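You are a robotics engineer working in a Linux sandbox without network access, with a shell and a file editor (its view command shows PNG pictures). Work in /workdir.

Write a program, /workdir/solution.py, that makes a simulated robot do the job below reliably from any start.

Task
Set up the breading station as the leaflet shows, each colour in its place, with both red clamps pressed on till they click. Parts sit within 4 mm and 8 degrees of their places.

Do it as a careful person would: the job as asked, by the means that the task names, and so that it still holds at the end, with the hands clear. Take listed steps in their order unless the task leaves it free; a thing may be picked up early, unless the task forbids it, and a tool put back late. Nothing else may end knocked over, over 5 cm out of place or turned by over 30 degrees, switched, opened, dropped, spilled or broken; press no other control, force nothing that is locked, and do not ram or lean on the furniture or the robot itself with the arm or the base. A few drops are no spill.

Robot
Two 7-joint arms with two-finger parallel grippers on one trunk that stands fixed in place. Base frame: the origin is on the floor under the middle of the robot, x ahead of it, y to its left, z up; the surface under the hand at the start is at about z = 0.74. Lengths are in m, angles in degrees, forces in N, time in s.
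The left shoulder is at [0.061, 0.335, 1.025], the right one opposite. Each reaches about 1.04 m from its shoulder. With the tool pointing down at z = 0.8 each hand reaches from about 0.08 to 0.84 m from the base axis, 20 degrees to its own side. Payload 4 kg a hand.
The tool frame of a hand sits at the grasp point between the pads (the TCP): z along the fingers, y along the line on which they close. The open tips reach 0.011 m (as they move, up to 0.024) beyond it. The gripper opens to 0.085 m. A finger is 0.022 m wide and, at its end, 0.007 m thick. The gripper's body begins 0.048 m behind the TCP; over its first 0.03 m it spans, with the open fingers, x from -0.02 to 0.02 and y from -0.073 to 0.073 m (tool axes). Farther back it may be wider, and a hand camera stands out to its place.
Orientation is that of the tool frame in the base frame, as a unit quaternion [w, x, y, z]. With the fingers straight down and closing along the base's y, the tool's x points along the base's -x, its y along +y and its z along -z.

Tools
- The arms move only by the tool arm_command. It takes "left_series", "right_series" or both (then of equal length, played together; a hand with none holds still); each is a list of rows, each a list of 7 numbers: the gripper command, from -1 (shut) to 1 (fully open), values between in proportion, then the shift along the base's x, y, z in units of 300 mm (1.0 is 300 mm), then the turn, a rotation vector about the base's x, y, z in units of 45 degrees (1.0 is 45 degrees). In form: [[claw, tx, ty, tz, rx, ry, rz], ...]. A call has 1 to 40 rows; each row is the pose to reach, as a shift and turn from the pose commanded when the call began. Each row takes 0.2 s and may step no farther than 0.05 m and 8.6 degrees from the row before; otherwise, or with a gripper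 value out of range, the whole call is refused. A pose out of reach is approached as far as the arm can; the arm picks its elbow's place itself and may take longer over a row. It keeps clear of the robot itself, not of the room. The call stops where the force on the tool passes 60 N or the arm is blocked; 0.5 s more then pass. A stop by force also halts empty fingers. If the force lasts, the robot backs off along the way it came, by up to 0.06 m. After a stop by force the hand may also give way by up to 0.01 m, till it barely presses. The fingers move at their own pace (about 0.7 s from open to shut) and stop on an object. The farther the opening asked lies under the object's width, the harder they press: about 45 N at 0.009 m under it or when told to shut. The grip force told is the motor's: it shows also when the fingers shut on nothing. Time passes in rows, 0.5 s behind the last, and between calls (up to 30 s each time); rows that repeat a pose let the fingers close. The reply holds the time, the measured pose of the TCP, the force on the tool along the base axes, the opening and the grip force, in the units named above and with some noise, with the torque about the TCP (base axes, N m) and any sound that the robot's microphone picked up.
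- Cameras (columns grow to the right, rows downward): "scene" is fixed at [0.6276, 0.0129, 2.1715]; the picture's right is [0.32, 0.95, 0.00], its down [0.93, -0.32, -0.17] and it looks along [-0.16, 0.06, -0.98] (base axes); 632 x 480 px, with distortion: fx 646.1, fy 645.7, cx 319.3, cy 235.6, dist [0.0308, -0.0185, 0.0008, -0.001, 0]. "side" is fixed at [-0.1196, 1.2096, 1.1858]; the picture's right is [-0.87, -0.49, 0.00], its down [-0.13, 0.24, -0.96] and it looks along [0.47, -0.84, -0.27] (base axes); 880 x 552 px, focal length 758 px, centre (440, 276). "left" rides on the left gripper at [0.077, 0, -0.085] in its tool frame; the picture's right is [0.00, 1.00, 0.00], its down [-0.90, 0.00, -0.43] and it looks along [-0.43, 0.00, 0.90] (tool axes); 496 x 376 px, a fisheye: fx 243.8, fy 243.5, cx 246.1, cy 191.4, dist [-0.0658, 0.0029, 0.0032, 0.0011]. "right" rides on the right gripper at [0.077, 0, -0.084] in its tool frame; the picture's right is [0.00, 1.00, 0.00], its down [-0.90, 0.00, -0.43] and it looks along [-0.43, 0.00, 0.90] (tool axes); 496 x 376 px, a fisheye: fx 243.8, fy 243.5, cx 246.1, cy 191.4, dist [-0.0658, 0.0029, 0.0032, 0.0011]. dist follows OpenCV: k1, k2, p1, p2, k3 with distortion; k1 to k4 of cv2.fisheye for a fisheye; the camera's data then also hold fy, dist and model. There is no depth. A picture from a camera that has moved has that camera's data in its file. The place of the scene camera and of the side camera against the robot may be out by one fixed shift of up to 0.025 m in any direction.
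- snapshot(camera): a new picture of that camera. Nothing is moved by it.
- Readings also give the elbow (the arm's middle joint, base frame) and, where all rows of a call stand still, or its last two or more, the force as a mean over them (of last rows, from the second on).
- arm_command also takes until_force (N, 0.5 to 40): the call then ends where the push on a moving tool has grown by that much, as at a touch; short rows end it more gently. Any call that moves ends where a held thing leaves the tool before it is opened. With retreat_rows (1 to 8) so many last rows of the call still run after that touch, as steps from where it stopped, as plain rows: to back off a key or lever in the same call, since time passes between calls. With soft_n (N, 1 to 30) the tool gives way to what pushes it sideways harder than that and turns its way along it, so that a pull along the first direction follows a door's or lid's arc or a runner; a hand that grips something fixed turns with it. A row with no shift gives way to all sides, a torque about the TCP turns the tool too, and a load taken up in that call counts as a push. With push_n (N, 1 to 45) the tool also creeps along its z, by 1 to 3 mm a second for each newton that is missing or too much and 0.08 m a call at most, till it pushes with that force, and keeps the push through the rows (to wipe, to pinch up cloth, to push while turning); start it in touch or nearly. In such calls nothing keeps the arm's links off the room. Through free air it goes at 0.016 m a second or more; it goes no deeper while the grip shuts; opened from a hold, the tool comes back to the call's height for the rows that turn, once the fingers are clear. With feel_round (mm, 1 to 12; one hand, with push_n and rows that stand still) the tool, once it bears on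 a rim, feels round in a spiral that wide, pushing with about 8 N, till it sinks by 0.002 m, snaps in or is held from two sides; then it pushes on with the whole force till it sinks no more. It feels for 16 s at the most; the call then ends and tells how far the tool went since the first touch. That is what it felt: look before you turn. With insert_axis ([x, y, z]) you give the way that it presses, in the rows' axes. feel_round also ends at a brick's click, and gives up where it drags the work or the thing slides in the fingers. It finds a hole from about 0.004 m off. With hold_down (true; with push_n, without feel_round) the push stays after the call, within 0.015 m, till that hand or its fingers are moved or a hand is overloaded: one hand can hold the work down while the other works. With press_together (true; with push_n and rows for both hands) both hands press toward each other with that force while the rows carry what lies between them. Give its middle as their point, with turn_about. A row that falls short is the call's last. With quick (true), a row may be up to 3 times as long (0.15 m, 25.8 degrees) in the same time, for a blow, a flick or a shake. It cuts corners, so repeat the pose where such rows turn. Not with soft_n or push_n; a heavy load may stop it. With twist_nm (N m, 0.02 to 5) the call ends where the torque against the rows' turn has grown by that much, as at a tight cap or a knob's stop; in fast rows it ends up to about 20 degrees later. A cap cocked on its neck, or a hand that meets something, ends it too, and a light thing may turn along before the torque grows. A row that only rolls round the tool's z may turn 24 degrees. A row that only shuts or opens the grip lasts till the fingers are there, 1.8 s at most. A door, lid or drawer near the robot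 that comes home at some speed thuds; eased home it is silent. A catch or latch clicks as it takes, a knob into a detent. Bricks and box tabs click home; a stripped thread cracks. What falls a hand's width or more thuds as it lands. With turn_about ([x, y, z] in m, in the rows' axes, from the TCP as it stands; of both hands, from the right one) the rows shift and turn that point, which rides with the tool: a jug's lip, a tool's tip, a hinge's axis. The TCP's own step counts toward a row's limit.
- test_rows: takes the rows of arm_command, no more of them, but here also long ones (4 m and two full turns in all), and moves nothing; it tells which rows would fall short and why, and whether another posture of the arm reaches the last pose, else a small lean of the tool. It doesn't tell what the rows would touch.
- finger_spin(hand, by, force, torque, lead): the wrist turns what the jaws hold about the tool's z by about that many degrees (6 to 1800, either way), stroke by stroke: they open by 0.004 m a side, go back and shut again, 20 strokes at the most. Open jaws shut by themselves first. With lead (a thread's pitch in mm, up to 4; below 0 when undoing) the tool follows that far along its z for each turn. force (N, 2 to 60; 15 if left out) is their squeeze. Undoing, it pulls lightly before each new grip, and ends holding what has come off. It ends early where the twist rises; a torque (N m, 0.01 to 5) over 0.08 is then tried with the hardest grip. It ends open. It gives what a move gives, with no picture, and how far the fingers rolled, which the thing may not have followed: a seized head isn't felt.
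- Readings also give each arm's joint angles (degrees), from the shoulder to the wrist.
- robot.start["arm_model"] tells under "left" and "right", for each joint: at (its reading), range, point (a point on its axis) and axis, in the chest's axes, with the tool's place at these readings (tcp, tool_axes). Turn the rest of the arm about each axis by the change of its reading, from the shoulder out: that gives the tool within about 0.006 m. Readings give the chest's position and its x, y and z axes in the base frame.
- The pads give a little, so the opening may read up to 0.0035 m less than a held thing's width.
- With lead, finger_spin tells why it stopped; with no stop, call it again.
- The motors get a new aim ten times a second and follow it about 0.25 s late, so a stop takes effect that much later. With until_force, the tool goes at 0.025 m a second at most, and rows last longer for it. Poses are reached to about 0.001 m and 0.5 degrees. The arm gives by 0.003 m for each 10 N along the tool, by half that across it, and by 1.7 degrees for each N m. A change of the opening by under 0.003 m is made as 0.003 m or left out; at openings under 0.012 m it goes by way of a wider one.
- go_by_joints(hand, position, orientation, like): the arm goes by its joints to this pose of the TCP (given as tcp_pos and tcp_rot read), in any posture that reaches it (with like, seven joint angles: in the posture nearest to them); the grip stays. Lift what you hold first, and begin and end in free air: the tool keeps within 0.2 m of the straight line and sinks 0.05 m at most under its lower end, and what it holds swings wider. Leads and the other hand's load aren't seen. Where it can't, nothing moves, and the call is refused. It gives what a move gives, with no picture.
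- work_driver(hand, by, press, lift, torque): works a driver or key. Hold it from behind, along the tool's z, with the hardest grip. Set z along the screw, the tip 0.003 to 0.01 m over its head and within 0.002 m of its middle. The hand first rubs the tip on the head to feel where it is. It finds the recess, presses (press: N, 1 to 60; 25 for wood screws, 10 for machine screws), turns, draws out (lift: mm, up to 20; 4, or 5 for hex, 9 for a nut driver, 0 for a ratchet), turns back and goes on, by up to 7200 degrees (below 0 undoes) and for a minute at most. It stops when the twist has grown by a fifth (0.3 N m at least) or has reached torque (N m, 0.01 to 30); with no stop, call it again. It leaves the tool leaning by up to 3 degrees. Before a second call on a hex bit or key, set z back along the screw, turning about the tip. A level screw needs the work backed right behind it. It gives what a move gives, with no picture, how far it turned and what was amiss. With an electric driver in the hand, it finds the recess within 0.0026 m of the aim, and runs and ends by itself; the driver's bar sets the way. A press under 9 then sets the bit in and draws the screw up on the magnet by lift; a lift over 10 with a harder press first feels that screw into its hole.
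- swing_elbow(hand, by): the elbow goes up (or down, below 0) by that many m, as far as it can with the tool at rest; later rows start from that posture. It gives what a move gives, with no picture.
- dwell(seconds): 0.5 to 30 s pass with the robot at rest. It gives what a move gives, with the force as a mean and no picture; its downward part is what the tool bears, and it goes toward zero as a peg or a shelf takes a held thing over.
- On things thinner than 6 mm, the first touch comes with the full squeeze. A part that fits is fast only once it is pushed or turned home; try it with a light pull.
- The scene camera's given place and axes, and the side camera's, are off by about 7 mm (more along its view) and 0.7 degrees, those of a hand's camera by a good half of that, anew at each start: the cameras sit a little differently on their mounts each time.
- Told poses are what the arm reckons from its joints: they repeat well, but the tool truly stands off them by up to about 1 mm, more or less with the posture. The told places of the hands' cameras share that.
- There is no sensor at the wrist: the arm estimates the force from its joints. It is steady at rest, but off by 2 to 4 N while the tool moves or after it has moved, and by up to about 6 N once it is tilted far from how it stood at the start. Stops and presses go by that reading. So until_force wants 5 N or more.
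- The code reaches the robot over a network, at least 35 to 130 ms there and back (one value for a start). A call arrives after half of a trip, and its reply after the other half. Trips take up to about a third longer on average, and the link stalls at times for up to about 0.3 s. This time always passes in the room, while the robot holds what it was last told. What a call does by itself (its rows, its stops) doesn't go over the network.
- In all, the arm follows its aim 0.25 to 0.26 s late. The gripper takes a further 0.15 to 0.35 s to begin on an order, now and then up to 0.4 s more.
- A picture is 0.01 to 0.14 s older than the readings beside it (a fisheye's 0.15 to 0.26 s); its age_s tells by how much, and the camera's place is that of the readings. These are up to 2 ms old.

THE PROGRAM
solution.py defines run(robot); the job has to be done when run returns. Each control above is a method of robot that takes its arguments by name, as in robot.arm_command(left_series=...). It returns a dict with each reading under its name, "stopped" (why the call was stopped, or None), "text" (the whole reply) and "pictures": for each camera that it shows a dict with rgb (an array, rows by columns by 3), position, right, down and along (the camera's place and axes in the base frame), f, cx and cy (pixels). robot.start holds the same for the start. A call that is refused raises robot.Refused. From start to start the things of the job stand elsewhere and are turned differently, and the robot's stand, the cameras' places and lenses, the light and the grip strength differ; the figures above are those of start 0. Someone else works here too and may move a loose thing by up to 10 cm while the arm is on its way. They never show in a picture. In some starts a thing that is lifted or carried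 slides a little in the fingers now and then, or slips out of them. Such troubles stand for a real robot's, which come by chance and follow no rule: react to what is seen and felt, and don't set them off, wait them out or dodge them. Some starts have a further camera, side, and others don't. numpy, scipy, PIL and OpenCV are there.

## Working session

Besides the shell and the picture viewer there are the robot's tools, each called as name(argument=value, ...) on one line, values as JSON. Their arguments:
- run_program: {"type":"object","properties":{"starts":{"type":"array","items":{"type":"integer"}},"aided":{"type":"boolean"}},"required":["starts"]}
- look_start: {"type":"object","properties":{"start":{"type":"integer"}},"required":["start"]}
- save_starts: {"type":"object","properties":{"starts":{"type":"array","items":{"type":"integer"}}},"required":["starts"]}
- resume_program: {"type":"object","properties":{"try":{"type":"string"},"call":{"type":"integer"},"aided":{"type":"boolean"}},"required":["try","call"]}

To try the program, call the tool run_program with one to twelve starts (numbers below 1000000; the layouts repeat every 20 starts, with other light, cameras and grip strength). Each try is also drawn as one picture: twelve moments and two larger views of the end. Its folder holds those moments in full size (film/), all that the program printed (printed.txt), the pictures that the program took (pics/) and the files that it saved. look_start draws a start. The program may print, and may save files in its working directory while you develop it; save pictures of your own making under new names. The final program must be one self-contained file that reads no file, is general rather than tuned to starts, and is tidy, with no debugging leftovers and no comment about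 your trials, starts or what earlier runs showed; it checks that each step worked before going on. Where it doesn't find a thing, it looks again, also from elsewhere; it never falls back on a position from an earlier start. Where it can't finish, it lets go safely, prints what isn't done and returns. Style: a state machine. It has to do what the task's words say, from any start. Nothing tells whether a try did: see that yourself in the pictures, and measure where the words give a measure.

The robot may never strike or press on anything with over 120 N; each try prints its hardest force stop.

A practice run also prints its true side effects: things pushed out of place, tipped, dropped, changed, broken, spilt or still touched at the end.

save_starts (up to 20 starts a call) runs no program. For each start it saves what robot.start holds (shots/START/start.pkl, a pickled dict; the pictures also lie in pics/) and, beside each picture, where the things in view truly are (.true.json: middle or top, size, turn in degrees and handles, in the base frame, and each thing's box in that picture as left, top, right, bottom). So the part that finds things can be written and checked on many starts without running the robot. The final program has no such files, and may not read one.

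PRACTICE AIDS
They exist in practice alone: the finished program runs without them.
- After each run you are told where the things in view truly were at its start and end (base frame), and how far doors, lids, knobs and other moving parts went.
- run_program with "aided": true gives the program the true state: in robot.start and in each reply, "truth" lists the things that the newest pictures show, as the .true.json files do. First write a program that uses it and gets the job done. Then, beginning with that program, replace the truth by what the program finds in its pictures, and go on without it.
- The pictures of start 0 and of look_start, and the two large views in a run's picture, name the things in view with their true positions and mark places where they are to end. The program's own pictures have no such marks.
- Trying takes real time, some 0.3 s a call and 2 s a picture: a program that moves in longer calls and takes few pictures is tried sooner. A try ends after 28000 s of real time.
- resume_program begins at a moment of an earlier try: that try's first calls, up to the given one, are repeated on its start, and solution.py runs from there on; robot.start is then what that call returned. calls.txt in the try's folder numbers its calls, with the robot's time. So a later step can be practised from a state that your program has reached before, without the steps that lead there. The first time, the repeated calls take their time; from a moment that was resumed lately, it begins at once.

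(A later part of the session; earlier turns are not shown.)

View /workdir/view/a.png

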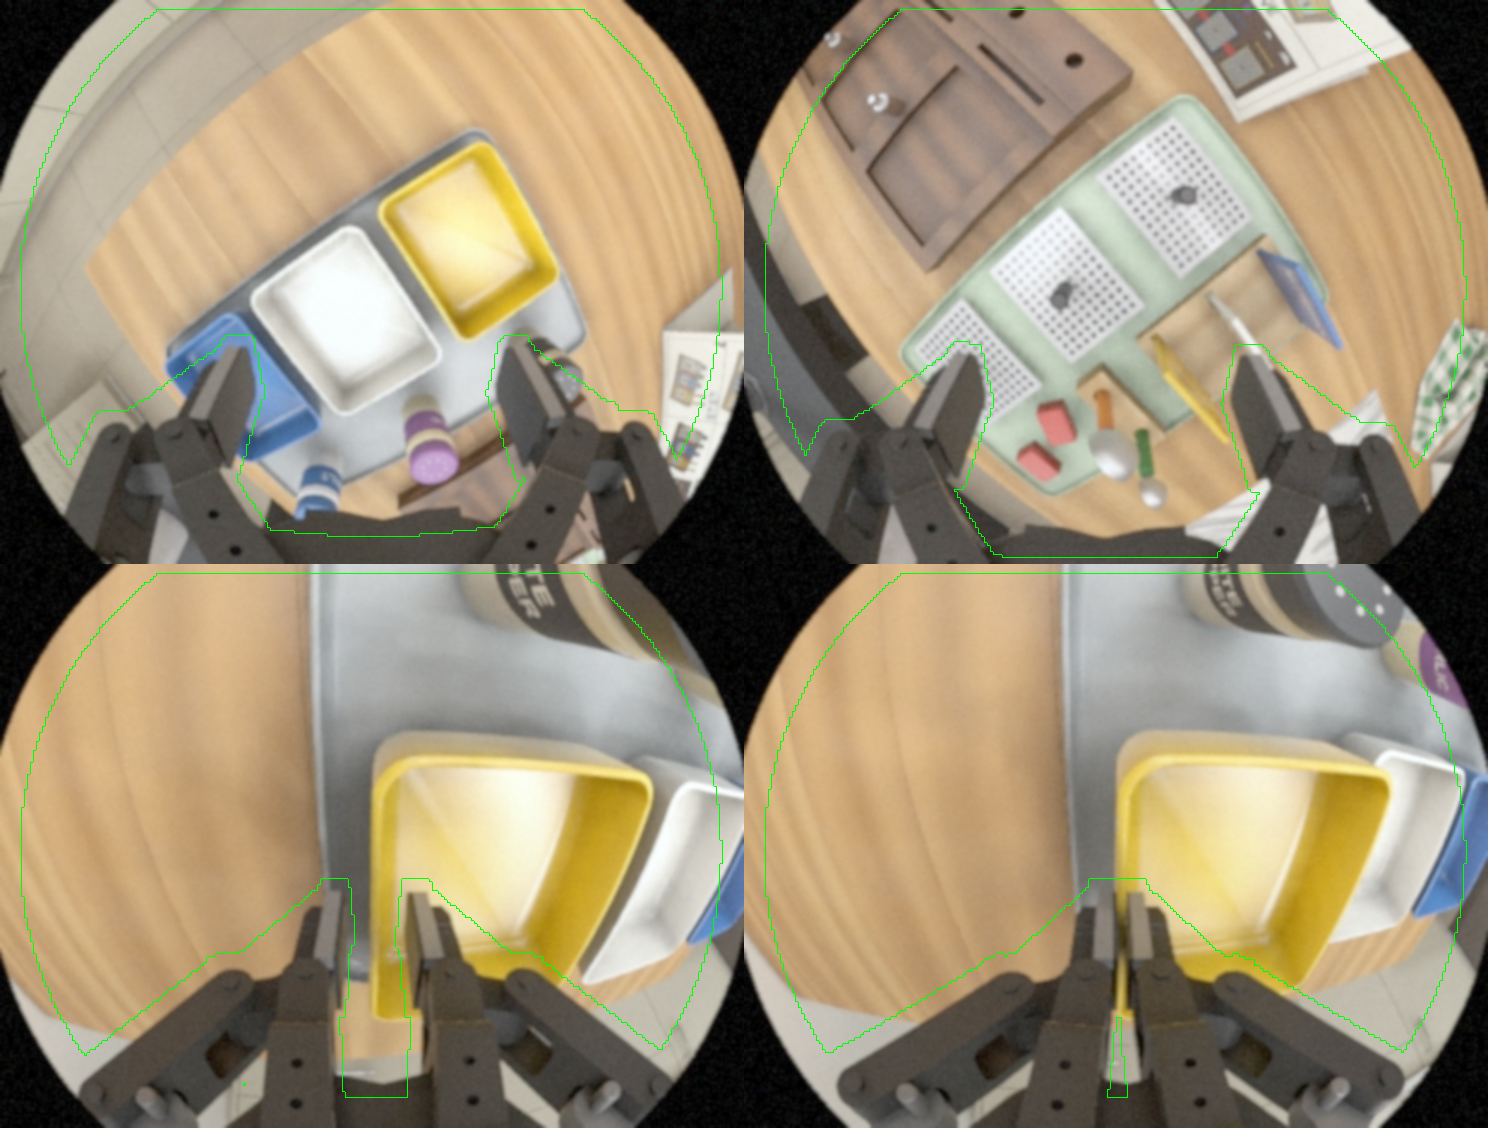

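View /workdir/view/leaf0.png

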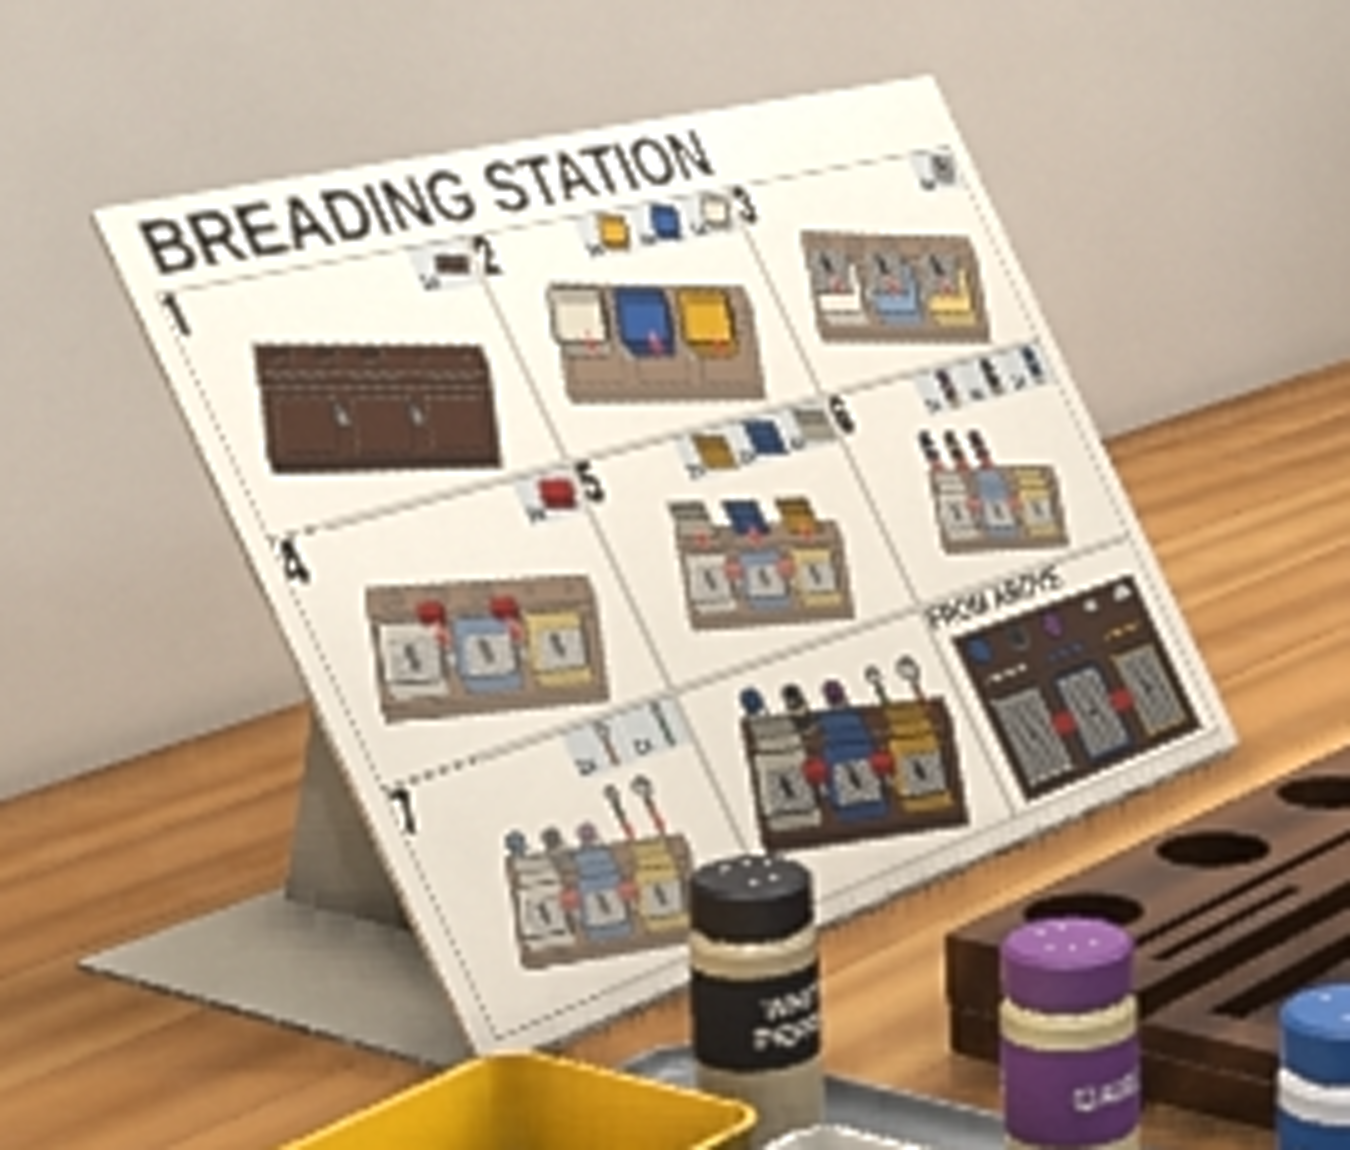

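View /workdir/runs/007_start218/film.png

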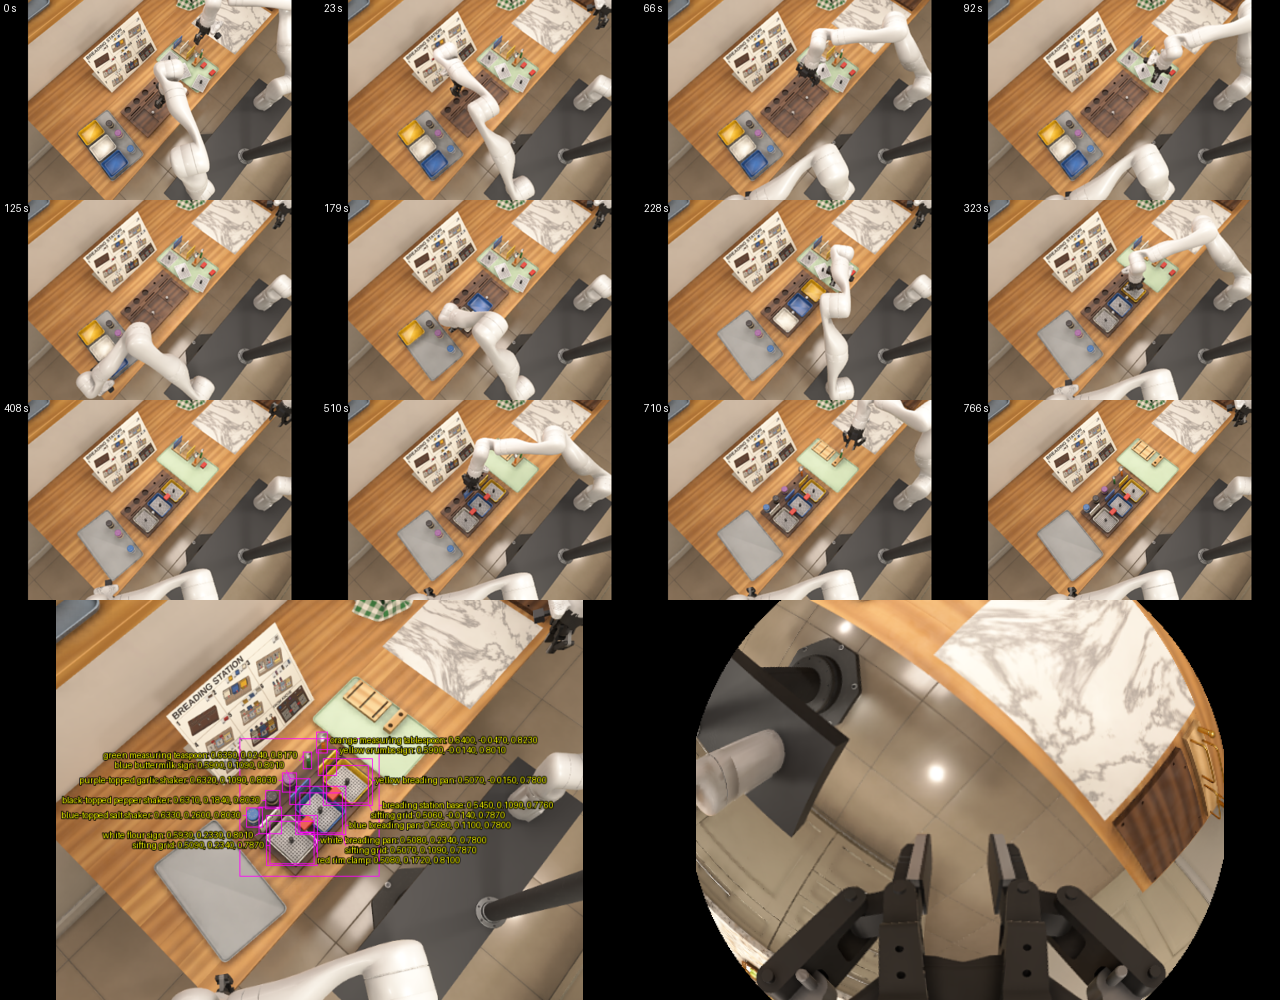

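```bash
cd /workdir; ls; ls src dev; wc -l src/*; cat build.sh
```

```text
build.sh
dev
pics
runs
shots
solution.py
src
src_007
start0
view
dev:
ba.py
cam0.py
col.py
corr0.pkl
corr1.pkl
dims.py
g.py
joints.npy
lib0.py
load.py
m2.py
m3.py
mbase.py
meas.py
mont.py
ortho.py
plot.py
state200.pkl
state202.pkl
state203.pkl
state204.pkl
state205.pkl
state206.pkl
state207.pkl
state213.pkl
state214.pkl
state218.pkl
state219.pkl
t1.py
t10.py
t11.py
t12.py
t13.py
t14.py
t15.py
t16.py
t17.py
t18.py
t2.py
t20.py
t21.py
t22.py
t23.py
t24.py
t3.py
t4.py
t5.py
t6.py
t6b.py
t7.py
t8.py
t9.py
tab.py
x1.py
x2.py

src:
a_head.py
b_shapes.py
c_vision.py
d_hand.py
e_parts.py
f_bench.py
g_plan.py
h_job.py
z_dev.py
  140 src/a_head.py
  235 src/b_shapes.py
  346 src/c_vision.py
  209 src/d_hand.py
  132 src/e_parts.py
  261 src/f_bench.py
   97 src/g_plan.py
  373 src/h_job.py
   77 src/z_dev.py
 1870 total
#!/bin/bash
# ./build.sh [dev [extra.py]] 
cd /workdir
python - "$@" <<'P'
import glob,sys
parts=[open(f).read().strip('\n') for f in sorted(glob.glob('src/[a-y]_*.py'))]
if sys.argv[1:]: parts+=[open(f).read().strip('\n') for f in ['src/z_dev.py']+sys.argv[2:]]
open('solution.py','w').write('\n\n\n'.join(parts)+'\n')
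compile(open('solution.py').read(),'solution.py','exec')
P
wc -l solution.py
```

```bash
cd /workdir; cat src/a_head.py src/b_shapes.py
```

```text
"""Sets up the breading station as its leaflet shows.

The parts are found with the hand cameras by fitting their outlines, and a state machine takes
them to their places in the leaflet's order. Poses are 4 x 4 matrices in the robot's base frame,
in metres; angles are in degrees.
"""
import cmath
import functools
import itertools
from dataclasses import dataclass
from enum import Enum, auto

import cv2
import numpy as np
from numpy.linalg import norm
from scipy.spatial.transform import Rotation

MM = 0.001
X, Y, Z = np.eye(3)
TABLE = 0.74
TRAY_FLOOR = TABLE + 4 * MM


# ------------------------------------------------------------------------------------- geometry

def shift(x=0.0, y=0.0, z=0.0):
    pose = np.eye(4)
    pose[:3, 3] = x, y, z
    return pose


def spot(x, y, z):
    """A shift given in mm."""
    return shift(x * MM, y * MM, z * MM)


def turn(axis, degrees):
    pose = np.eye(4)
    pose[:3, :3] = cv2.Rodrigues(np.radians(degrees) * np.asarray(axis, float))[0]
    return pose


def inverse(pose):
    result = np.eye(4)
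    result[:3, :3] = pose[:3, :3].T
    result[:3, 3] = -pose[:3, :3].T @ pose[:3, 3]
    return result


def carry(pose, points):
    return np.asarray(points) @ pose[:3, :3].T + pose[:3, 3]


def unit(vectors):
    return vectors / (norm(vectors, axis=-1, keepdims=True) + 1e-12)


def wrap(degrees):
    return (degrees + 180) % 360 - 180


def turn_between(start, end):
    """The rotation vector from one pose to another, in degrees about the base axes."""
    return Rotation.from_matrix(end[:3, :3] @ start[:3, :3].T).as_rotvec(degrees=True)


def gap(one, other):
    """The distance and the angle between two poses."""
    return norm(one[:3, 3] - other[:3, 3]), norm(turn_between(one, other))


def lean(pose):
    """The angle between a pose's z and the vertical."""
    return np.degrees(np.arccos(np.clip(pose[2, 2], -1, 1)))


def heading(pose):
    """The turn of a pose about the vertical, whatever its lean."""
    return np.degrees(np.arctan2(pose[1, 0] - pose[0, 1], pose[0, 0] + pose[1, 1]))


def ramp(values, zero, one):
    return np.clip((values - zero) / (one - zero), 0, 1)


class Boxes:
    """Boxes in space, each given as (pose of its middle, half sizes)."""

    def __init__(self, boxes):
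        self.rot = np.array([pose[:3, :3] for pose, _ in boxes]).reshape(-1, 3, 3)
        self.middle = np.array([pose[:3, 3] for pose, _ in boxes]).reshape(-1, 3)
        self.half = np.array([half for _, half in boxes]).reshape(-1, 3)

    def clearances(self, points):
        """How near the points come to each box, up to 0.03 m; below zero where one is inside it."""
        nearest = np.clip(self.middle, points.min(0), points.max(0))
        near = norm(nearest - self.middle, axis=1) - norm(self.half, axis=1) < 0.03
        out = abs((points - self.middle[near, None]) @ self.rot[near]) - self.half[near, None]
        least = np.full(len(near), 0.03)
        least[near] = (norm(np.maximum(out, 0), axis=2) + np.minimum(out.max(2), 0)).min(1)
        return least

    def clearance(self, points):
        return self.clearances(points).min(initial=0.03)

    def contain(self, points):
        local = (points - self.middle[:, None]) @ self.rot
        return (abs(local) < self.half[:, None]).all(2).any(0)

    def hide(self, eye, points, slack=2 * MM, wholly=False):
        """Which points lie in or behind a box, seen from the eye; or only those wholly behind."""
        rays = points - eye
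        length = norm(rays, axis=1)
        origin = (eye - self.middle)[:, None] @ self.rot
        pace = 1 / (rays / length[:, None] @ self.rot + 1e-12)
        one, other = (-self.half[:, None] - origin) * pace, (self.half[:, None] - origin) * pace
        enter, leave = np.minimum(one, other).max(2), np.maximum(one, other).min(2)
        before = (leave if wholly else enter) < length - slack
        return (before & (leave > np.maximum(enter, 0))).any(0)


def box(x, y, z):
    """A box from its ranges along the axes, in mm."""
    spans = np.array([x, y, z], float) * MM
    return shift(*spans.mean(1)), abs(spans[:, 1] - spans[:, 0]) / 2


def moved(pose, boxes, grow=0.0):
    return [(pose @ middle, np.maximum(half + grow, 1e-5)) for middle, half in boxes]


def surface_points(boxes, step=9 * MM):
    points = []
    for middle, half in boxes:
        axes = [np.linspace(-h, h, int(np.ceil(2 * h / step)) + 1) for h in half]
        grid = np.stack(np.meshgrid(*axes), -1).reshape(-1, 3)
        points.append(carry(middle, grid[(abs(grid) > half - 1e-6).any(1)]))
    return np.concatenate(points)


# ------------------------------------------------------------------------------ the parts' shapes

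def oblong(half_x, half_y, step, corner=2.0, at=(0, 0)):
    """Points along a rectangle, its corners left out, with their outward directions."""
    xs, ys = (np.linspace(-h + corner, h - corner, int(2 * (h - corner) / step) + 2)
              if h > corner + 1 else [0] for h in (half_x, half_y))
    rows = [(x, s * half_y, 0, s) for s in (-1, 1) for x in xs]
    rows += [(s * half_x, y, s, 0) for s in (-1, 1) for y in ys]
    return np.array(rows, float) + (*at, 0, 0)


def circle(radius, count, at=(0, 0)):
    angle = np.arange(count) * 2 * np.pi / count
    out = np.c_[np.cos(angle), np.sin(angle)]
    return np.c_[out * radius + at, out]


def line(y, half_x, out, step):
    return np.array([(x, y, 0, out) for x in np.arange(-half_x, half_x + 1, step)], float)


class Shape:
    """What a thing looks like and how much room it takes. It is built up in mm.

    An edge sample has a place, a direction and the normals of the two faces that meet there.
    It shows where it is an outline, and, if it is a crease, also where both faces are seen.
    """

    def __init__(self, solids, spin=180, faces=(Z,)):
        self.solids = solids
        self.faces = faces        # those of its directions that may point up when it lies level
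        self.spin = spin          # the least turn about z after which it looks alike; 0 if round
        self.hiders = []          # those of its own solids that may cover its edges
        self.samples = []
        self.spots = []

    def edge(self, at, along, one, other, paint, crease=False, sense=0, fine=False):
        """sense is 1 where the inside is known to be the brighter side, -1 the darker."""
        self.samples.append((np.array(at) * MM, along, one, other, paint, crease, sense, fine))

    def rim(self, ring, z, paint, face=Z, inward=False, **kind):
        for x, y, *out in ring:
            side = np.array([*out, 0]) * (-1 if inward else 1)
            self.edge((x, y, z), np.cross(Z, side), face, side, paint, **kind)

    def band(self, ring, z, paint, above):
        """A change of colour round a body, with the paint above it or below."""
        for x, y, *out in ring:
            side, off = np.array([*out, 0]), Z * (-0.01 if above else 0.01)
            self.edge((x, y, z), np.cross(Z, side), side + off, side + off, paint, crease=True)

    def round_wall(self, radius, heights, paint):
        for z, angle in itertools.product(heights, range(0, 360, 15)):
            one, out, other = (turn(Z, angle + a)[:3, 0] for a in (-7.5, 0, 7.5))
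            self.edge(out * radius + Z * z, Z, one, other, paint)

    def corners(self, half_x, half_y, heights, paint):
        for z, sx, sy in itertools.product(heights, (-1, 1), (-1, 1)):
            self.edge((sx * half_x, sy * half_y, z), Z, sx * X, sy * Y, paint)

    def colour(self, xs, ys, zs, paint, weight=1.0):
        """Spots that look like the paint; with a weight below zero, spots that don't."""
        spots = list(itertools.product(xs, ys, zs))
        self.spots += [(np.array(spot) * MM, paint, weight / len(spots)) for spot in spots]

    def halo(self, ring, z, paint, weight=0.5):
        for x, y, *_ in ring:
            self.colour([x], [y], [z], paint, -weight / len(ring))

    def done(self):
        (self.at, self.along, self.one, self.other, self.paint, self.crease, self.sense,
         self.fine) = (np.array(column) for column in zip(*self.samples))
        self.points = surface_points(self.solids)
        self.core = surface_points(moved(np.eye(4), self.solids, -2 * MM), 5 * MM)
        self.middle = (self.points.min(0) + self.points.max(0)) / 2
        return self

    def resting(self, up):
        """The pose in which it rests on the plane z = 0 with that direction of its own upward."""
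        axis = np.cross(up, Z) + 1e-9 * X
        pose = turn(unit(axis * 1e9), np.degrees(np.arccos(up[2]))) @ shift(*-self.middle)
        return shift(z=-carry(pose, self.points)[:, 2].min()) @ pose

    def rests(self, level):
        """The ways in which it may come to lie: level ones, or those in which it leans on a thing."""
        ups = [unit(np.array(face, float)) for face in self.faces]
        if not level:
            ups = [turn(up, about)[:3, :3] @ turn(unit(np.cross(up, X if up[2] else Z)), tilt)[:3, :3] @ up
                   for up in ups for tilt, step in ((15, 60), (30, 45), (48, 45))
                   for about in range(0, 360, step if self.spin else 180)]
        return [self.resting(up) for up in ups]


BAYS = (-124, 0, 124)
BAY_Y, SLOT_Y, HOLE_Y = -37, 48, 87
POSTS, SHAKER_HOLES, SPOON_HOLES, BLOCK_HOLES = (-62, 62), (-150, -75, 0), (85, 155), (-27, 27)
FLOOR, DECK, SLOT_RAIL, HOLE_RAIL, SHOULDER, PIN = 20, 30, 40, 44, 60, 73


def base_shape():
    """x runs to the right as the leaflet draws the base, y toward the row of holes."""
    posts = [box((x - 7, x + 7), (BAY_Y - 7, BAY_Y + 7), (DECK, SHOULDER)) for x in POSTS]
    posts += [box((x - 4, x + 4), (BAY_Y - 4, BAY_Y + 4), (SHOULDER, PIN)) for x in POSTS]
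    rails = [box((-190, 190), (37.5, 59), (0, SLOT_RAIL - 0.5)),
             box((-190, 190), (59.5, 112), (0, HOLE_RAIL - 0.5))]
    shape = Shape([box((-190, 190), (-112, 37), (0, DECK))] + rails + posts, spin=360)
    shape.hiders = rails + posts
    opening = dict(paint="any", inward=True, crease=True, sense=1)
    for x in BAYS:
        shape.rim(oblong(49.15, 61.7, 9, 4, (x, BAY_Y)), DECK, **opening)
        shape.rim(oblong(40.9, 3.1, 6, 3, (x, SLOT_Y)), SLOT_RAIL + 0.2, **opening)
    for x in SHAKER_HOLES:
        shape.rim(circle(19.9, 24, (x, HOLE_Y)), HOLE_RAIL + 0.2, **opening)
    for x in SPOON_HOLES:
        shape.rim(circle(6.9, 14, (x, HOLE_Y)), HOLE_RAIL + 0.2, **opening)
    outline = oblong(190.2, 112.6, 12, 4)
    shape.rim(outline[outline[:, 1] < 25], DECK, "walnut", crease=True)
    shape.rim(outline[outline[:, 1] > 62], HOLE_RAIL + 0.2, "walnut", crease=True)
    shape.rim(line(37, 180, -1, 15), SLOT_RAIL + 0.2, "any", crease=True, sense=1, fine=True)
    for x in POSTS:
        shape.rim(circle(7.4, 12, (x, BAY_Y)), SHOULDER - 0.6, "any", crease=True, sense=1)
    shape.colour(range(-170, 171, 68), (-95, -20, 65), [DECK], "walnut")
    shape.halo(oblong(205, 128, 90), DECK, "walnut")
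    return shape.done()


def pan_shape(paint):
    walls = [box((s * 46, s * 50), (-62, 62), (0, 40)) for s in (-1, 1)]
    walls += [box((-50, 50), (s * 58.5, s * 62.5), (0, 40)) for s in (-1, 1)]
    shape = Shape(walls + [box((-46, 46), (-58, 58), (0, 4))])
    shape.rim(oblong(50, 62.6, 7, 11), 39.8, paint, crease=True)
    shape.rim(oblong(47.3, 59.9, 7, 11), 39.8, "any", inward=True, crease=True, sense=1, fine=True)
    shape.rim(oblong(46.6, 59.5, 12, 14), 6, paint, face=-Z, fine=True)
    shape.colour((-38, 0, 38), (-50, -17, 17, 50), [30], paint)
    shape.halo(oblong(57, 70, 35), 40, paint)
    return shape.done()


def grid_shape():
    knob = box((-7, 7), (-7, 7), (9, 46))
    shape = Shape([box((-40, 40), (-52, 52), (0, 9.5)), knob])
    shape.hiders = [knob]
    shape.rim(oblong(39.6, 51.8, 5, 3), 9.5, "light", crease=True)
    for x, y in itertools.product(range(-32, 33, 8), range(-44, 45, 8)):
        if abs(x) == 32 or abs(y) == 44 or (x + y + 4) % 32 == 0 and np.hypot(x, y) > 20:
            shape.rim(circle(1.95, 4, (x, y)), 9.7, "any", inward=True, crease=True, sense=1,
                      fine=True)
    shape.rim(circle(6.5, 12), 45, "black", sense=-1)
    shape.round_wall(7, (14, 22, 30, 38), "black")
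    shape.colour((-28, 0, 28), (-40, -20, 20, 40), [9], "dotted", 0.6)
    shape.colour([0], [0], (20, 32, 42), "black", 0.4)
    shape.halo(oblong(46, 58, 25), 9, "dotted")
    return shape.done()


def clamp_shape():
    shape = Shape([box((-20, 20), (-13, 13), (0, 19))], faces=(Z, Y, X))
    shape.rim(oblong(19.6, 12.9, 3.5, 3), 18.7, "red")
    shape.rim(oblong(19.4, 12.4, 3.5, 3), 0.2, "red", face=-Z)
    shape.corners(19.6, 12.6, (4, 9.5, 15), "red")
    shape.colour((-15, -5, 5, 15), (-8, 0, 8), (5, 14), "red")
    shape.halo(oblong(25, 18, 12), 14, "red")
    return shape.done()


def sign_shape(paint):
    shape = Shape([box((-40, 40), (-2.5, 2.5), (0, 82))], faces=(Y,))
    ends = np.array([(s * 39.8, y, s, 0) for s in (-1, 1) for y in np.linspace(-1, 1, 6)])
    shape.rim(np.r_[line(-2.4, 36, -1, 6), line(2.4, 36, 1, 6), ends], 81.8, paint, crease=True)
    shape.rim(np.r_[line(-2.4, 36, -1, 9), line(2.4, 36, 1, 9), ends], 0.2, paint, face=-Z)
    shape.corners(39.8, 2.4, range(4, 81, 6), paint)
    shape.colour((-35, -12, 12, 35), [0], (25, 45, 80), paint)
    shape.halo(oblong(50, 16, 12), 80, paint, 0.7)
    return shape.done()


def shaker_shape(paint):
    shape = Shape([box((-18.5, 18.5), (-12, 12), (0, 86)), box((-12, 12), (-18.5, 18.5), (0, 86))],
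                  spin=0, faces=(Y,))
    shape.rim(circle(18.2, 32), 85.2, paint)
    shape.rim(circle(18.5, 32), 0.8, "any", face=-Z, fine=True)
    shape.round_wall(18.3, (73, 77, 81), paint)
    shape.round_wall(19, (35, 42, 49, 56), paint)
    shape.round_wall(18.8, (6, 15, 24), "any")
    for z, radius, above in ((71.5, 18.2, True), (60, 19, False), (30.4, 19, True)):
        shape.band(circle(radius, 32), z, paint, above)
    shape.colour((-10, 10), (-10, 10), (74, 84), paint)
    shape.halo(circle(25, 10), 85, paint)
    return shape.done()


def spoon_shape(paint, radius, length):
    """It stands on its handle's end; the bowl opens toward -y."""
    bowl = length - radius
    shape = Shape([box((-6, 6), (-6, 6), (0, bowl - radius)),
                   box((-radius, radius), (0, radius / 2), (bowl - radius, length)),
                   box((-0.8 * radius, 0.8 * radius), (0, radius),
                       (bowl - 0.8 * radius, bowl + 0.8 * radius))], spin=360, faces=(Y, -Y))
    core = 0.68 * radius
    shape.hiders = [box((-core, core), (0, core), (bowl - core, bowl + core))]
    shape.round_wall(6, range(4, 76, 5), paint)
    shape.rim(circle(5.7, 12), 0.5, paint, face=-Z)
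    shape.rim(circle(5.7, 12), 77.5, paint)
    for angle in range(-70, 251, 10):
        out = turn(Y, -angle)[:3, 0]
        shape.edge(out * radius + Z * bowl, np.cross(Y, out), -Y, out, "any", crease=True)
    shape.dome = (Z * bowl * MM, radius * MM)
    shape.colour([0], [0], range(24, 76, 8), paint, 0.8)
    shape.colour((-0.4 * radius, 0.4 * radius), [0.4 * radius],
                 (bowl - 0.4 * radius, bowl + 0.4 * radius), "steel", 0.2)
    return shape.done()


def block_shape():
    """The wooden block in which the spoons stand at first."""
    shape = Shape([box((-44, 44), (-14, 14), (0, 20))])
    shape.rim(oblong(43.5, 14, 5, 3), 20, "any", crease=True)
    for x in BLOCK_HOLES:
        shape.rim(circle(7, 14, (x, 0)), 20, "any", inward=True, crease=True, sense=1)
    shape.colour((-40, -12, 0, 12, 40), (-8, 8), [20], "beech")
    shape.halo(oblong(50, 20, 25), 20, "beech")
    return shape.done()


def tray_shape():
    rims = [box((s * 174, s * 180), (-115, 115), (0, 12)) for s in (-1, 1)]
    rims += [box((-180, 180), (s * 109, s * 115), (0, 12)) for s in (-1, 1)]
    shape = Shape(rims + [box((-180, 180), (-115, 115), (0, 4))])
    shape.rim(oblong(180, 115, 8, 16), 12, "steel", crease=True)
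    shape.colour(range(-165, 166, 55), (-100, 0, 100), [4], "steel")
    shape.halo(oblong(192, 127, 60), 0, "steel", 1.0)
    return shape.done()


BASE, BLOCK, TRAY = base_shape(), block_shape(), tray_shape()
```

```bash
cd /workdir; cat src/c_vision.py
```

```text
# --------------------------------------------------------------------------------------- vision

def finger_reach(opening):
    """How far the finger tips stand beyond the TCP; they swing forward as they shut."""
    return np.sqrt(0.05715 ** 2 - (opening / 2 - 0.0049) ** 2) - 0.0325


def link(start, end, radius, half_width):
    """A box round a link of a finger, whose ends are given as (y, z) in mm."""
    y, z = np.subtract(end, start)
    middle = shift(0, *np.add(start, end) / 2 * MM) @ turn(X, np.degrees(np.arctan2(z, y)))
    return middle, np.array([half_width, np.hypot(y, z) / 2 + radius * 0.6, radius]) * MM


def finger_boxes(opening):
    y, z = opening / 2 / MM, finger_reach(opening) / MM
    crank = np.arctan2(z + 33, y - 5.7) - np.radians(56.6)
    elbow = (30.6 + 31.7 * np.cos(crank), -83.5 + 31.7 * np.sin(crank))
    finger = [box((-11, 11), (y, y + 7), (z - 38, z)),
              link((y + 5, z - 8), (y + 25, z - 49), 5, 9),
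              link((y + 7.5, z - 44.5), (y + 25.5, z - 51), 6, 13.5),
              link((y + 7.5, z - 44.5), (13.2, -77.5), 6, 19.5),
              link((y + 25.5, z - 51), elbow, 6, 13.5),
              link(elbow, (30.6, -83.5), 7, 13.5)]
    return finger + moved(turn(Z, 180), finger)


HAND_BODY = [box((-40, 40), (-40, 40), (-130, -84)), box((-30, 30), (-36, 36), (-84, -64)),
             box((-56, -20), (-18, 18), (-110, -67)), box((60, 100), (-17, 17), (-108, -68))]
WRIST_BODY = [box((30, 96), (-50, 50), (-160, -126)), box((-48, 48), (-48, 48), (-360, -130))]


def paint_maps(rgb):
    """For each paint, how much each pixel looks like it, from 0 to 1."""
    hue, sat, val = cv2.split(cv2.cvtColor(np.clip(rgb / 255, 0, 1), cv2.COLOR_RGB2HSV))
    val = val / np.percentile(val[20:220, 90:400], 80)

    def tint(middle, width, least):
        return (ramp(abs(wrap(hue - middle)), width * 1.3, width * 0.8)
                * ramp(sat, least - 0.07, least + 0.07) * ramp(val, 0.12, 0.22))

    patch = np.ones((7, 7), np.uint8)
    pits = cv2.blur(cv2.morphologyEx(val, cv2.MORPH_BLACKHAT, patch), (9, 9))
    pale = ramp(sat, 0.36, 0.2)
    return dict(
        any=np.full_like(hue, 0.5), blue=tint(217, 20, 0.27), yellow=tint(51, 12, 0.55),
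        red=tint(0, 13, 0.38), purple=tint(293, 28, 0.22), green=tint(120, 35, 0.33),
        orange=tint(22, 9, 0.6), beech=tint(33, 12, 0.26) * ramp(val, 0.5, 0.7),
        walnut=tint(20, 18, 0.14) * ramp(val, 0.88, 0.72), steel=pale,
        light=pale * ramp(val, 0.45, 0.65), white=ramp(sat, 0.45, 0.15) * ramp(val, 0.45, 0.9),
        black=ramp(sat, 0.5, 0.3) * ramp(val, 0.58, 0.42),
        dotted=ramp(pits, 0.025, 0.07) * ramp(cv2.blur(sat, (5, 5)), 0.2, 0.12)
        * ramp(cv2.blur(val, (9, 9)), 0.4, 0.55))


def sample(image, pixels):
    pixels = pixels.astype(np.float32)
    return cv2.remap(image, pixels[..., 0], pixels[..., 1], cv2.INTER_LINEAR)


class View:
    """A hand camera's picture. `mount` corrects the told pose of the camera, in its own axes."""

    def __init__(self, picture, tool, opening, mount):
        self.image = cv2.GaussianBlur(picture["rgb"].astype(np.float32), (0, 0), 0.6)
        self.focal = np.array([picture["f"], picture["fy"]])
        self.centre = np.array([picture["cx"], picture["cy"]])
        self.bend = np.array(picture["dist"])[:4]
        self.told = shift(*picture["position"])
        self.told[:3, :3] = Rotation.from_matrix(
            np.c_[picture["right"], picture["down"], picture["along"]]).as_matrix()
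        self.tool = tool
        self.fingers = moved(tool, finger_boxes(opening), 1.5 * MM) + moved(tool, HAND_BODY[:2])
        self.mount = mount
        self.paints = paint_maps(self.image)

    @property
    def camera(self):
        return self.told @ self.mount

    def project(self, points, camera=None):
        local = carry(inverse(self.camera if camera is None else camera), points)
        off = np.hypot(local[..., 0], local[..., 1]) + 1e-12
        angle = np.arctan2(off, local[..., 2])
        spread = angle * np.polyval([*self.bend[::-1], 1], angle ** 2)
        return local[..., :2] * (spread / off)[..., None] * self.focal + self.centre

    def sees(self, points, covers=()):
        """Which points are in the picture, with neither the fingers nor a cover before them."""
        pixels = self.project(points)
        inside = ((pixels > 4) & (pixels < np.array(self.image.shape[1::-1]) - 5)).all(1)
        inside &= norm(pixels - self.centre, axis=1) < 0.96 * self.focal[0]
        hiders = Boxes(self.fingers + list(covers))
        inside[inside] = ~hiders.hide(self.camera[:3, 3], points[inside])
        return inside


@dataclass
class Edges:
    """A shape's edges in one view: where they are on the shape, and where the picture has them."""
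    at: np.ndarray
    found: np.ndarray
    across: np.ndarray
    offset: np.ndarray
    hit: np.ndarray


def visible_edges(shape, eye, fine):
    """The samples that show from an eye in the shape's frame, with their outward directions."""
    rays = unit(eye - shape.at)
    one, other = (shape.one * rays).sum(1), (shape.other * rays).sum(1)
    outline = one * other < 0
    crease = shape.crease & (np.minimum(one, other) > 0)
    printed = (shape.one == shape.other).all(1)
    keep = (outline | crease & ~(printed & (one < 0.25))) & (fine | ~shape.fine)
    out = np.where(outline[:, None], shape.one + shape.other, shape.other - shape.one)
    out[printed] = Z * np.sign(shape.one[printed, 2:])
    sense = np.where(outline | printed, shape.sense, shape.one[:, 2] > 0.5)
    paint = np.where(outline | printed, shape.paint, "any")
    columns = [column[keep] for column in (shape.at, shape.along, out, sense, paint)]
    if hasattr(shape, "dome"):
        middle, radius = shape.dome
        ray = unit(eye - middle)
        start = unit(np.cross(ray, (0.3, 0.5, 0.8)))
        out = np.array([turn(ray, angle)[:3, :3] @ start for angle in range(0, 360, 10)])
        out = out[out[:, 1] > 0.1]
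        dome = (middle + radius * out, np.cross(ray, out), out, np.zeros(len(out)),
                np.full(len(out), "any"))
        columns = [np.concatenate(pair) for pair in zip(columns, dome)]
    return columns


def find_edges(shape, pose, view, reach, covers):
    """Looks for each visible edge within `reach` pixels of where the pose puts it."""
    eye = carry(inverse(pose), view.camera[:3, 3])
    columns = visible_edges(shape, eye, fine=reach < 3.5)
    seen = view.sees(carry(pose, columns[0]), covers)
    seen &= ~Boxes(shape.hiders).hide(eye, columns[0], slack=4 * MM)
    if not seen.any():
        return None
    at, along, out, sense, paint = (column[seen] for column in columns)
    pixels, ahead, beside = view.project(carry(pose, [at, at + along * 1e-4, at + out * 1e-4]))
    along = unit(ahead - pixels)
    across = along[:, ::-1] * (1, -1)
    across *= np.where(((beside - pixels) * across).sum(1) < 0, -1, 1)[:, None]
    steps = np.arange(-reach - 3, reach + 3.1, 0.5)
    lines = pixels[:, None] + steps[:, None] * across[:, None]
    profile = sum(sample(view.image, lines + k * along[:, None]) for k in (-1, 0, 1)) / 3
    slope = profile[:, 6:-4] - profile[:, 4:-6]
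    strength = norm(slope, axis=2) * (sense[:, None] * slope.sum(2) <= 0)
    like = np.zeros(lines.shape[:2])
    for name in set(paint):
        like[paint == name] = sample(view.paints[name], lines[paint == name])
    before, level, after = strength[:, :-2], strength[:, 1:-1], strength[:, 2:]
    inside, outside, steps = like[:, 2:-10], like[:, 10:-2], steps[6:-6]
    merit = (np.sqrt(level) * (level > before) * (level >= after) * (level > 4)
             * (0.25 + inside) * (1.25 - outside) * np.exp(-0.5 * (steps / reach) ** 2))
    best = np.arange(len(at)), merit.argmax(1)
    curve = (before + after - 2 * level)[best] - 1e-9
    offset = steps[best[1]] + 0.25 * (before - after)[best] / curve
    hit = merit[best] > 0
    offset = np.where(hit, offset, 0)
    return Edges(at, pixels + offset[:, None] * across, across, offset, hit)


def nudge(step):
    """A small move: a shift in mm, then a rotation vector in degrees."""
    return shift(*(step[:3] * MM)) @ turn(step[3:], 1)


@dataclass
class Fit:
    pose: np.ndarray
    support: float      # the share of the visible edges that the pictures bear out
    count: int          # how many edge samples were visible
    colour: float = 0.0

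    @property
    def merit(self):
        return self.support * np.sqrt(ramp(self.colour, 0, 0.6)) * min(1, self.count / 40)


def refine(shape, guess, views, play, reaches=(4, 3, 2, 1.5), covers=(), axes=None,
           start=None, mount=False):
    """Fits a shape to its edges in the views.

    `play` tells how far it may be off the guess: three shifts in mm and three turns in degrees,
    about `axes` (by default the robot's, through its middle). The fit begins at the pose `start`,
    if given. A common bias of the edges is fitted along, and with `mount` the camera's mount.
    """
    if axes is None:
        axes = shift(*carry(guess, shape.middle))
    local = inverse(axes) @ guess
    spread = np.array([*play, 0.3] + [4, 4, 4, 0.5, 0.5, 0.5] * mount)
    state = np.zeros(len(spread))
    if start is not None:
        move = inverse(axes) @ start @ inverse(local)
        state[:6] = *move[:3, 3] / MM, *turn_between(np.eye(4), move)
    first_mount = views[0].mount.copy()

    def misses(values, matches):
        pose = axes @ nudge(values[:6]) @ local
        correction = first_mount @ nudge(values[7:]) if mount else None
        return values[6] + np.concatenate([
            ((view.project(carry(pose, edges.at), view.told @ correction if mount else None)
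              - edges.found) * edges.across).sum(1)[edges.hit] for view, edges in matches])

    for reach in (*reaches, None):
        pose = axes @ nudge(state[:6]) @ local
        if mount:
            views[0].mount[:] = first_mount @ nudge(state[7:])
        matches = [(view, find_edges(shape, pose, view, reach or 2.5, covers)) for view in views]
        matches = [(view, edges) for view, edges in matches if edges]
        if not any(edges.hit.any() for _, edges in matches):
            return Fit(pose, 0.0, 0)
        if reach is None:
            break
        share = np.concatenate([np.full(edges.hit.sum(), min(1, 60 / len(edges.at)))
                                for _, edges in matches])
        miss = misses(state, matches)
        slopes = np.stack([(misses(state + step, matches) - miss) / 0.01
                           for step in 0.01 * np.eye(len(state))], 1)
        step = np.zeros(len(state))
        for scale in np.array([0.8, 0.5, 0.3, 0.3]) * reach:
            weight = share / (0.4 * reach) ** 2 / (1 + ((miss + slopes @ step) / scale) ** 2) ** 2
            step = -np.linalg.solve(slopes.T * weight @ slopes + np.diag(spread ** -2),
                                    slopes.T * weight @ miss + state / spread ** 2)
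        state += step
    close = np.concatenate([edges.hit * ramp(abs(edges.offset - state[6]), 1.5, 0.5)
                            for _, edges in matches])
    return Fit(pose, close.mean(), len(close), colour_match(shape, pose, views, covers))


def fit_near(shape, guess, views, plays, covers, axes=None, hint=None):
    """Keeps close to the guess, and takes a wider play only where that is borne out clearly better."""
    if axes is None:
        axes = shift(*carry(guess, shape.middle))
    best = refine(shape, guess, views, plays[0], covers=covers, axes=axes)
    for play, enough in zip(plays[1:], (0.88, 0.7)):
        if best.support > enough:
            break
        starts = [axes @ nudge(sign * 1.4 * size * axis) @ inverse(axes) @ guess
                  for size, axis in zip(play, np.eye(6)) for sign in (1, -1) if size >= 5]
        freed = refine(shape, guess, views, play, (6, 4, 3, 2, 1.5), covers, axes)
        for start in [hint] * (hint is not None) + starts:
            if freed.support < 0.9:
                other = refine(shape, guess, views, play, (6, 4, 3, 2, 1.5), covers, axes, start)
                freed = max(freed, other, key=lambda fit: fit.merit)
        if freed.support > best.support + max(0.1, 6 / (freed.count + 1)):
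            best = freed
    return best


def colour_match(shape, pose, views, covers):
    """How well the spots that show have their paints, from 0 to 1."""
    spots = [spot for spot in shape.spots if spot[2] > 0]
    points = carry(pose, [at for at, _, _ in spots])
    body = Boxes(moved(pose, shape.solids))
    total, count = 0.025, 0.05
    for view in views:
        pixels = np.round(view.project(points)).astype(int)
        shown = view.sees(points, covers) & ~body.hide(view.camera[:3, 3], points, wholly=True)
        for (_, paint, weight), (u, v) in itertools.compress(zip(spots, pixels), shown):
            total, count = total + weight * view.paints[paint][v, u], count + weight
    return total / count


class Overhead:
    """Views redrawn as seen from straight above, on level planes, for a search over all poses."""

    CELL = 2.5 * MM

    def __init__(self, views, middle, radius):
        self.views = views
        self.cells = 4 * int(np.ceil(radius / self.CELL / 2))
        self.origin = np.array(middle[:2]) - (self.cells - 1) / 2 * self.CELL
        self.cache = {}

    def warps(self, z):
        """For each view, the pixels of the plane at half a cell's pitch, and the cells it sees."""
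        if z not in self.cache:
            xs, ys = self.origin[:, None] + (4 * np.arange(self.cells // 4) + 1.5) * self.CELL
            points = np.stack(np.meshgrid(xs, ys, [z]), -1)[:, :, 0]
            self.cache[z] = []
            for view in self.views:
                seen = view.sees(points.reshape(-1, 3)).reshape(points.shape[:2])
                seen = seen * unit(view.camera[:3, 3] - points)[..., 2] ** 2
                self.cache[z].append([cv2.resize(image.astype(np.float32), None, fx=scale, fy=scale)
                                      for image, scale in ((view.project(points), 8), (seen, 4))])
        return self.cache[z]

    def layer(self, z, name):
        """The mean over the views of a paint, or of the edges' doubled direction, at a height."""
        if (z, name) not in self.cache:
            total, count = 0, 0.05
            for view, (pixels, seen) in zip(self.views, self.warps(z)):
                if name == "edges":
                    image = sample(view.image, pixels)
                    gx, gy = cv2.Sobel(image, -1, 1, 0) / 8, cv2.Sobel(image, -1, 0, 1) / 8
                    xx, xy, yy = (cv2.pyrDown((a * b) @ np.ones(3, np.float32))
                                  for a, b in ((gx, gx), (gx, gy), (gy, gy)))
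                    values = (xx - yy + 2j * xy) / (xx + yy + 60)
                else:
                    values = cv2.pyrDown(sample(view.paints[name], pixels))
                total, count = total + values * seen, count + seen
            self.cache[z, name] = total / count
        return self.cache[z, name]

    @staticmethod
    def template(shape, rest):
        """Terms (point, layer, weight) that add up to how well the shape fits, seen from above."""
        eye = carry(inverse(rest), (0.001, 0.002, 10))
        at, along, *_ = visible_edges(shape, eye, fine=False)
        at, along = carry(rest, at), along @ rest[:3, :3].T
        level = np.flatnonzero((abs(along[:, 2]) < 0.8) & (at[:, 2] > 2 * MM))
        level = level[np.linspace(0, len(level) - 1, min(len(level), 90)).astype(int)]
        terms = [(at[i], "edges", -complex(*unit(along[i, :2])) ** 2 / len(level)) for i in level]
        return terms + [(carry(rest, at), paint, weight) for at, paint, weight in shape.spots]

    def search(self, shape, rest, floor, count):
        """The likeliest poses of a shape that rests on a floor in the given way, with their scores."""
        terms = self.template(shape, rest)
        span = max(np.hypot(*at[:2]) for at, _, _ in terms)
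        spin = shape.spin if lean(rest) < 1 else 360
        headings = np.arange(0, spin or 1, np.clip(0.3 / span, 2, 15))
        pad, size = int(span / self.CELL) + 2, self.cells
        best, which = np.full((size, size), -9, np.float32), np.zeros((size, size))
        keys = [(round((floor + at[2]) / 0.004) * 0.004, name) for at, name, _ in terms]
        layers = {key: [np.pad(half(self.layer(*key)), pad).astype(np.float32)
                        for half in (np.real, np.imag)] for key in set(keys)}
        for angle in headings:
            score = np.zeros((size, size), np.float32)
            spun = cmath.rect(1, np.radians(angle))
            for (at, name, weight), key in zip(terms, keys):
                place = complex(*at[:2]) * spun / self.CELL
                row, column = pad + round(place.imag), pad + round(place.real)
                factor = weight * spun ** 2 if name == "edges" else complex(weight)
                for layer, share in zip(layers[key], (factor.real, factor.imag)):
                    if share:
                        cv2.scaleAdd(layer[row:row + size, column:column + size], share, score, score)
            which[score > best] = angle
            best = np.maximum(best, score)
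        rows, columns = np.nonzero(best >= cv2.dilate(best, np.ones((5, 5), np.uint8)))
        order = np.argsort(-best[rows, columns])[:count]
        return [(best[r, c], shift(*(self.origin + np.array([c, r]) * self.CELL), floor)
                 @ turn(Z, which[r, c]) @ rest) for r, c in zip(rows[order], columns[order])]
```

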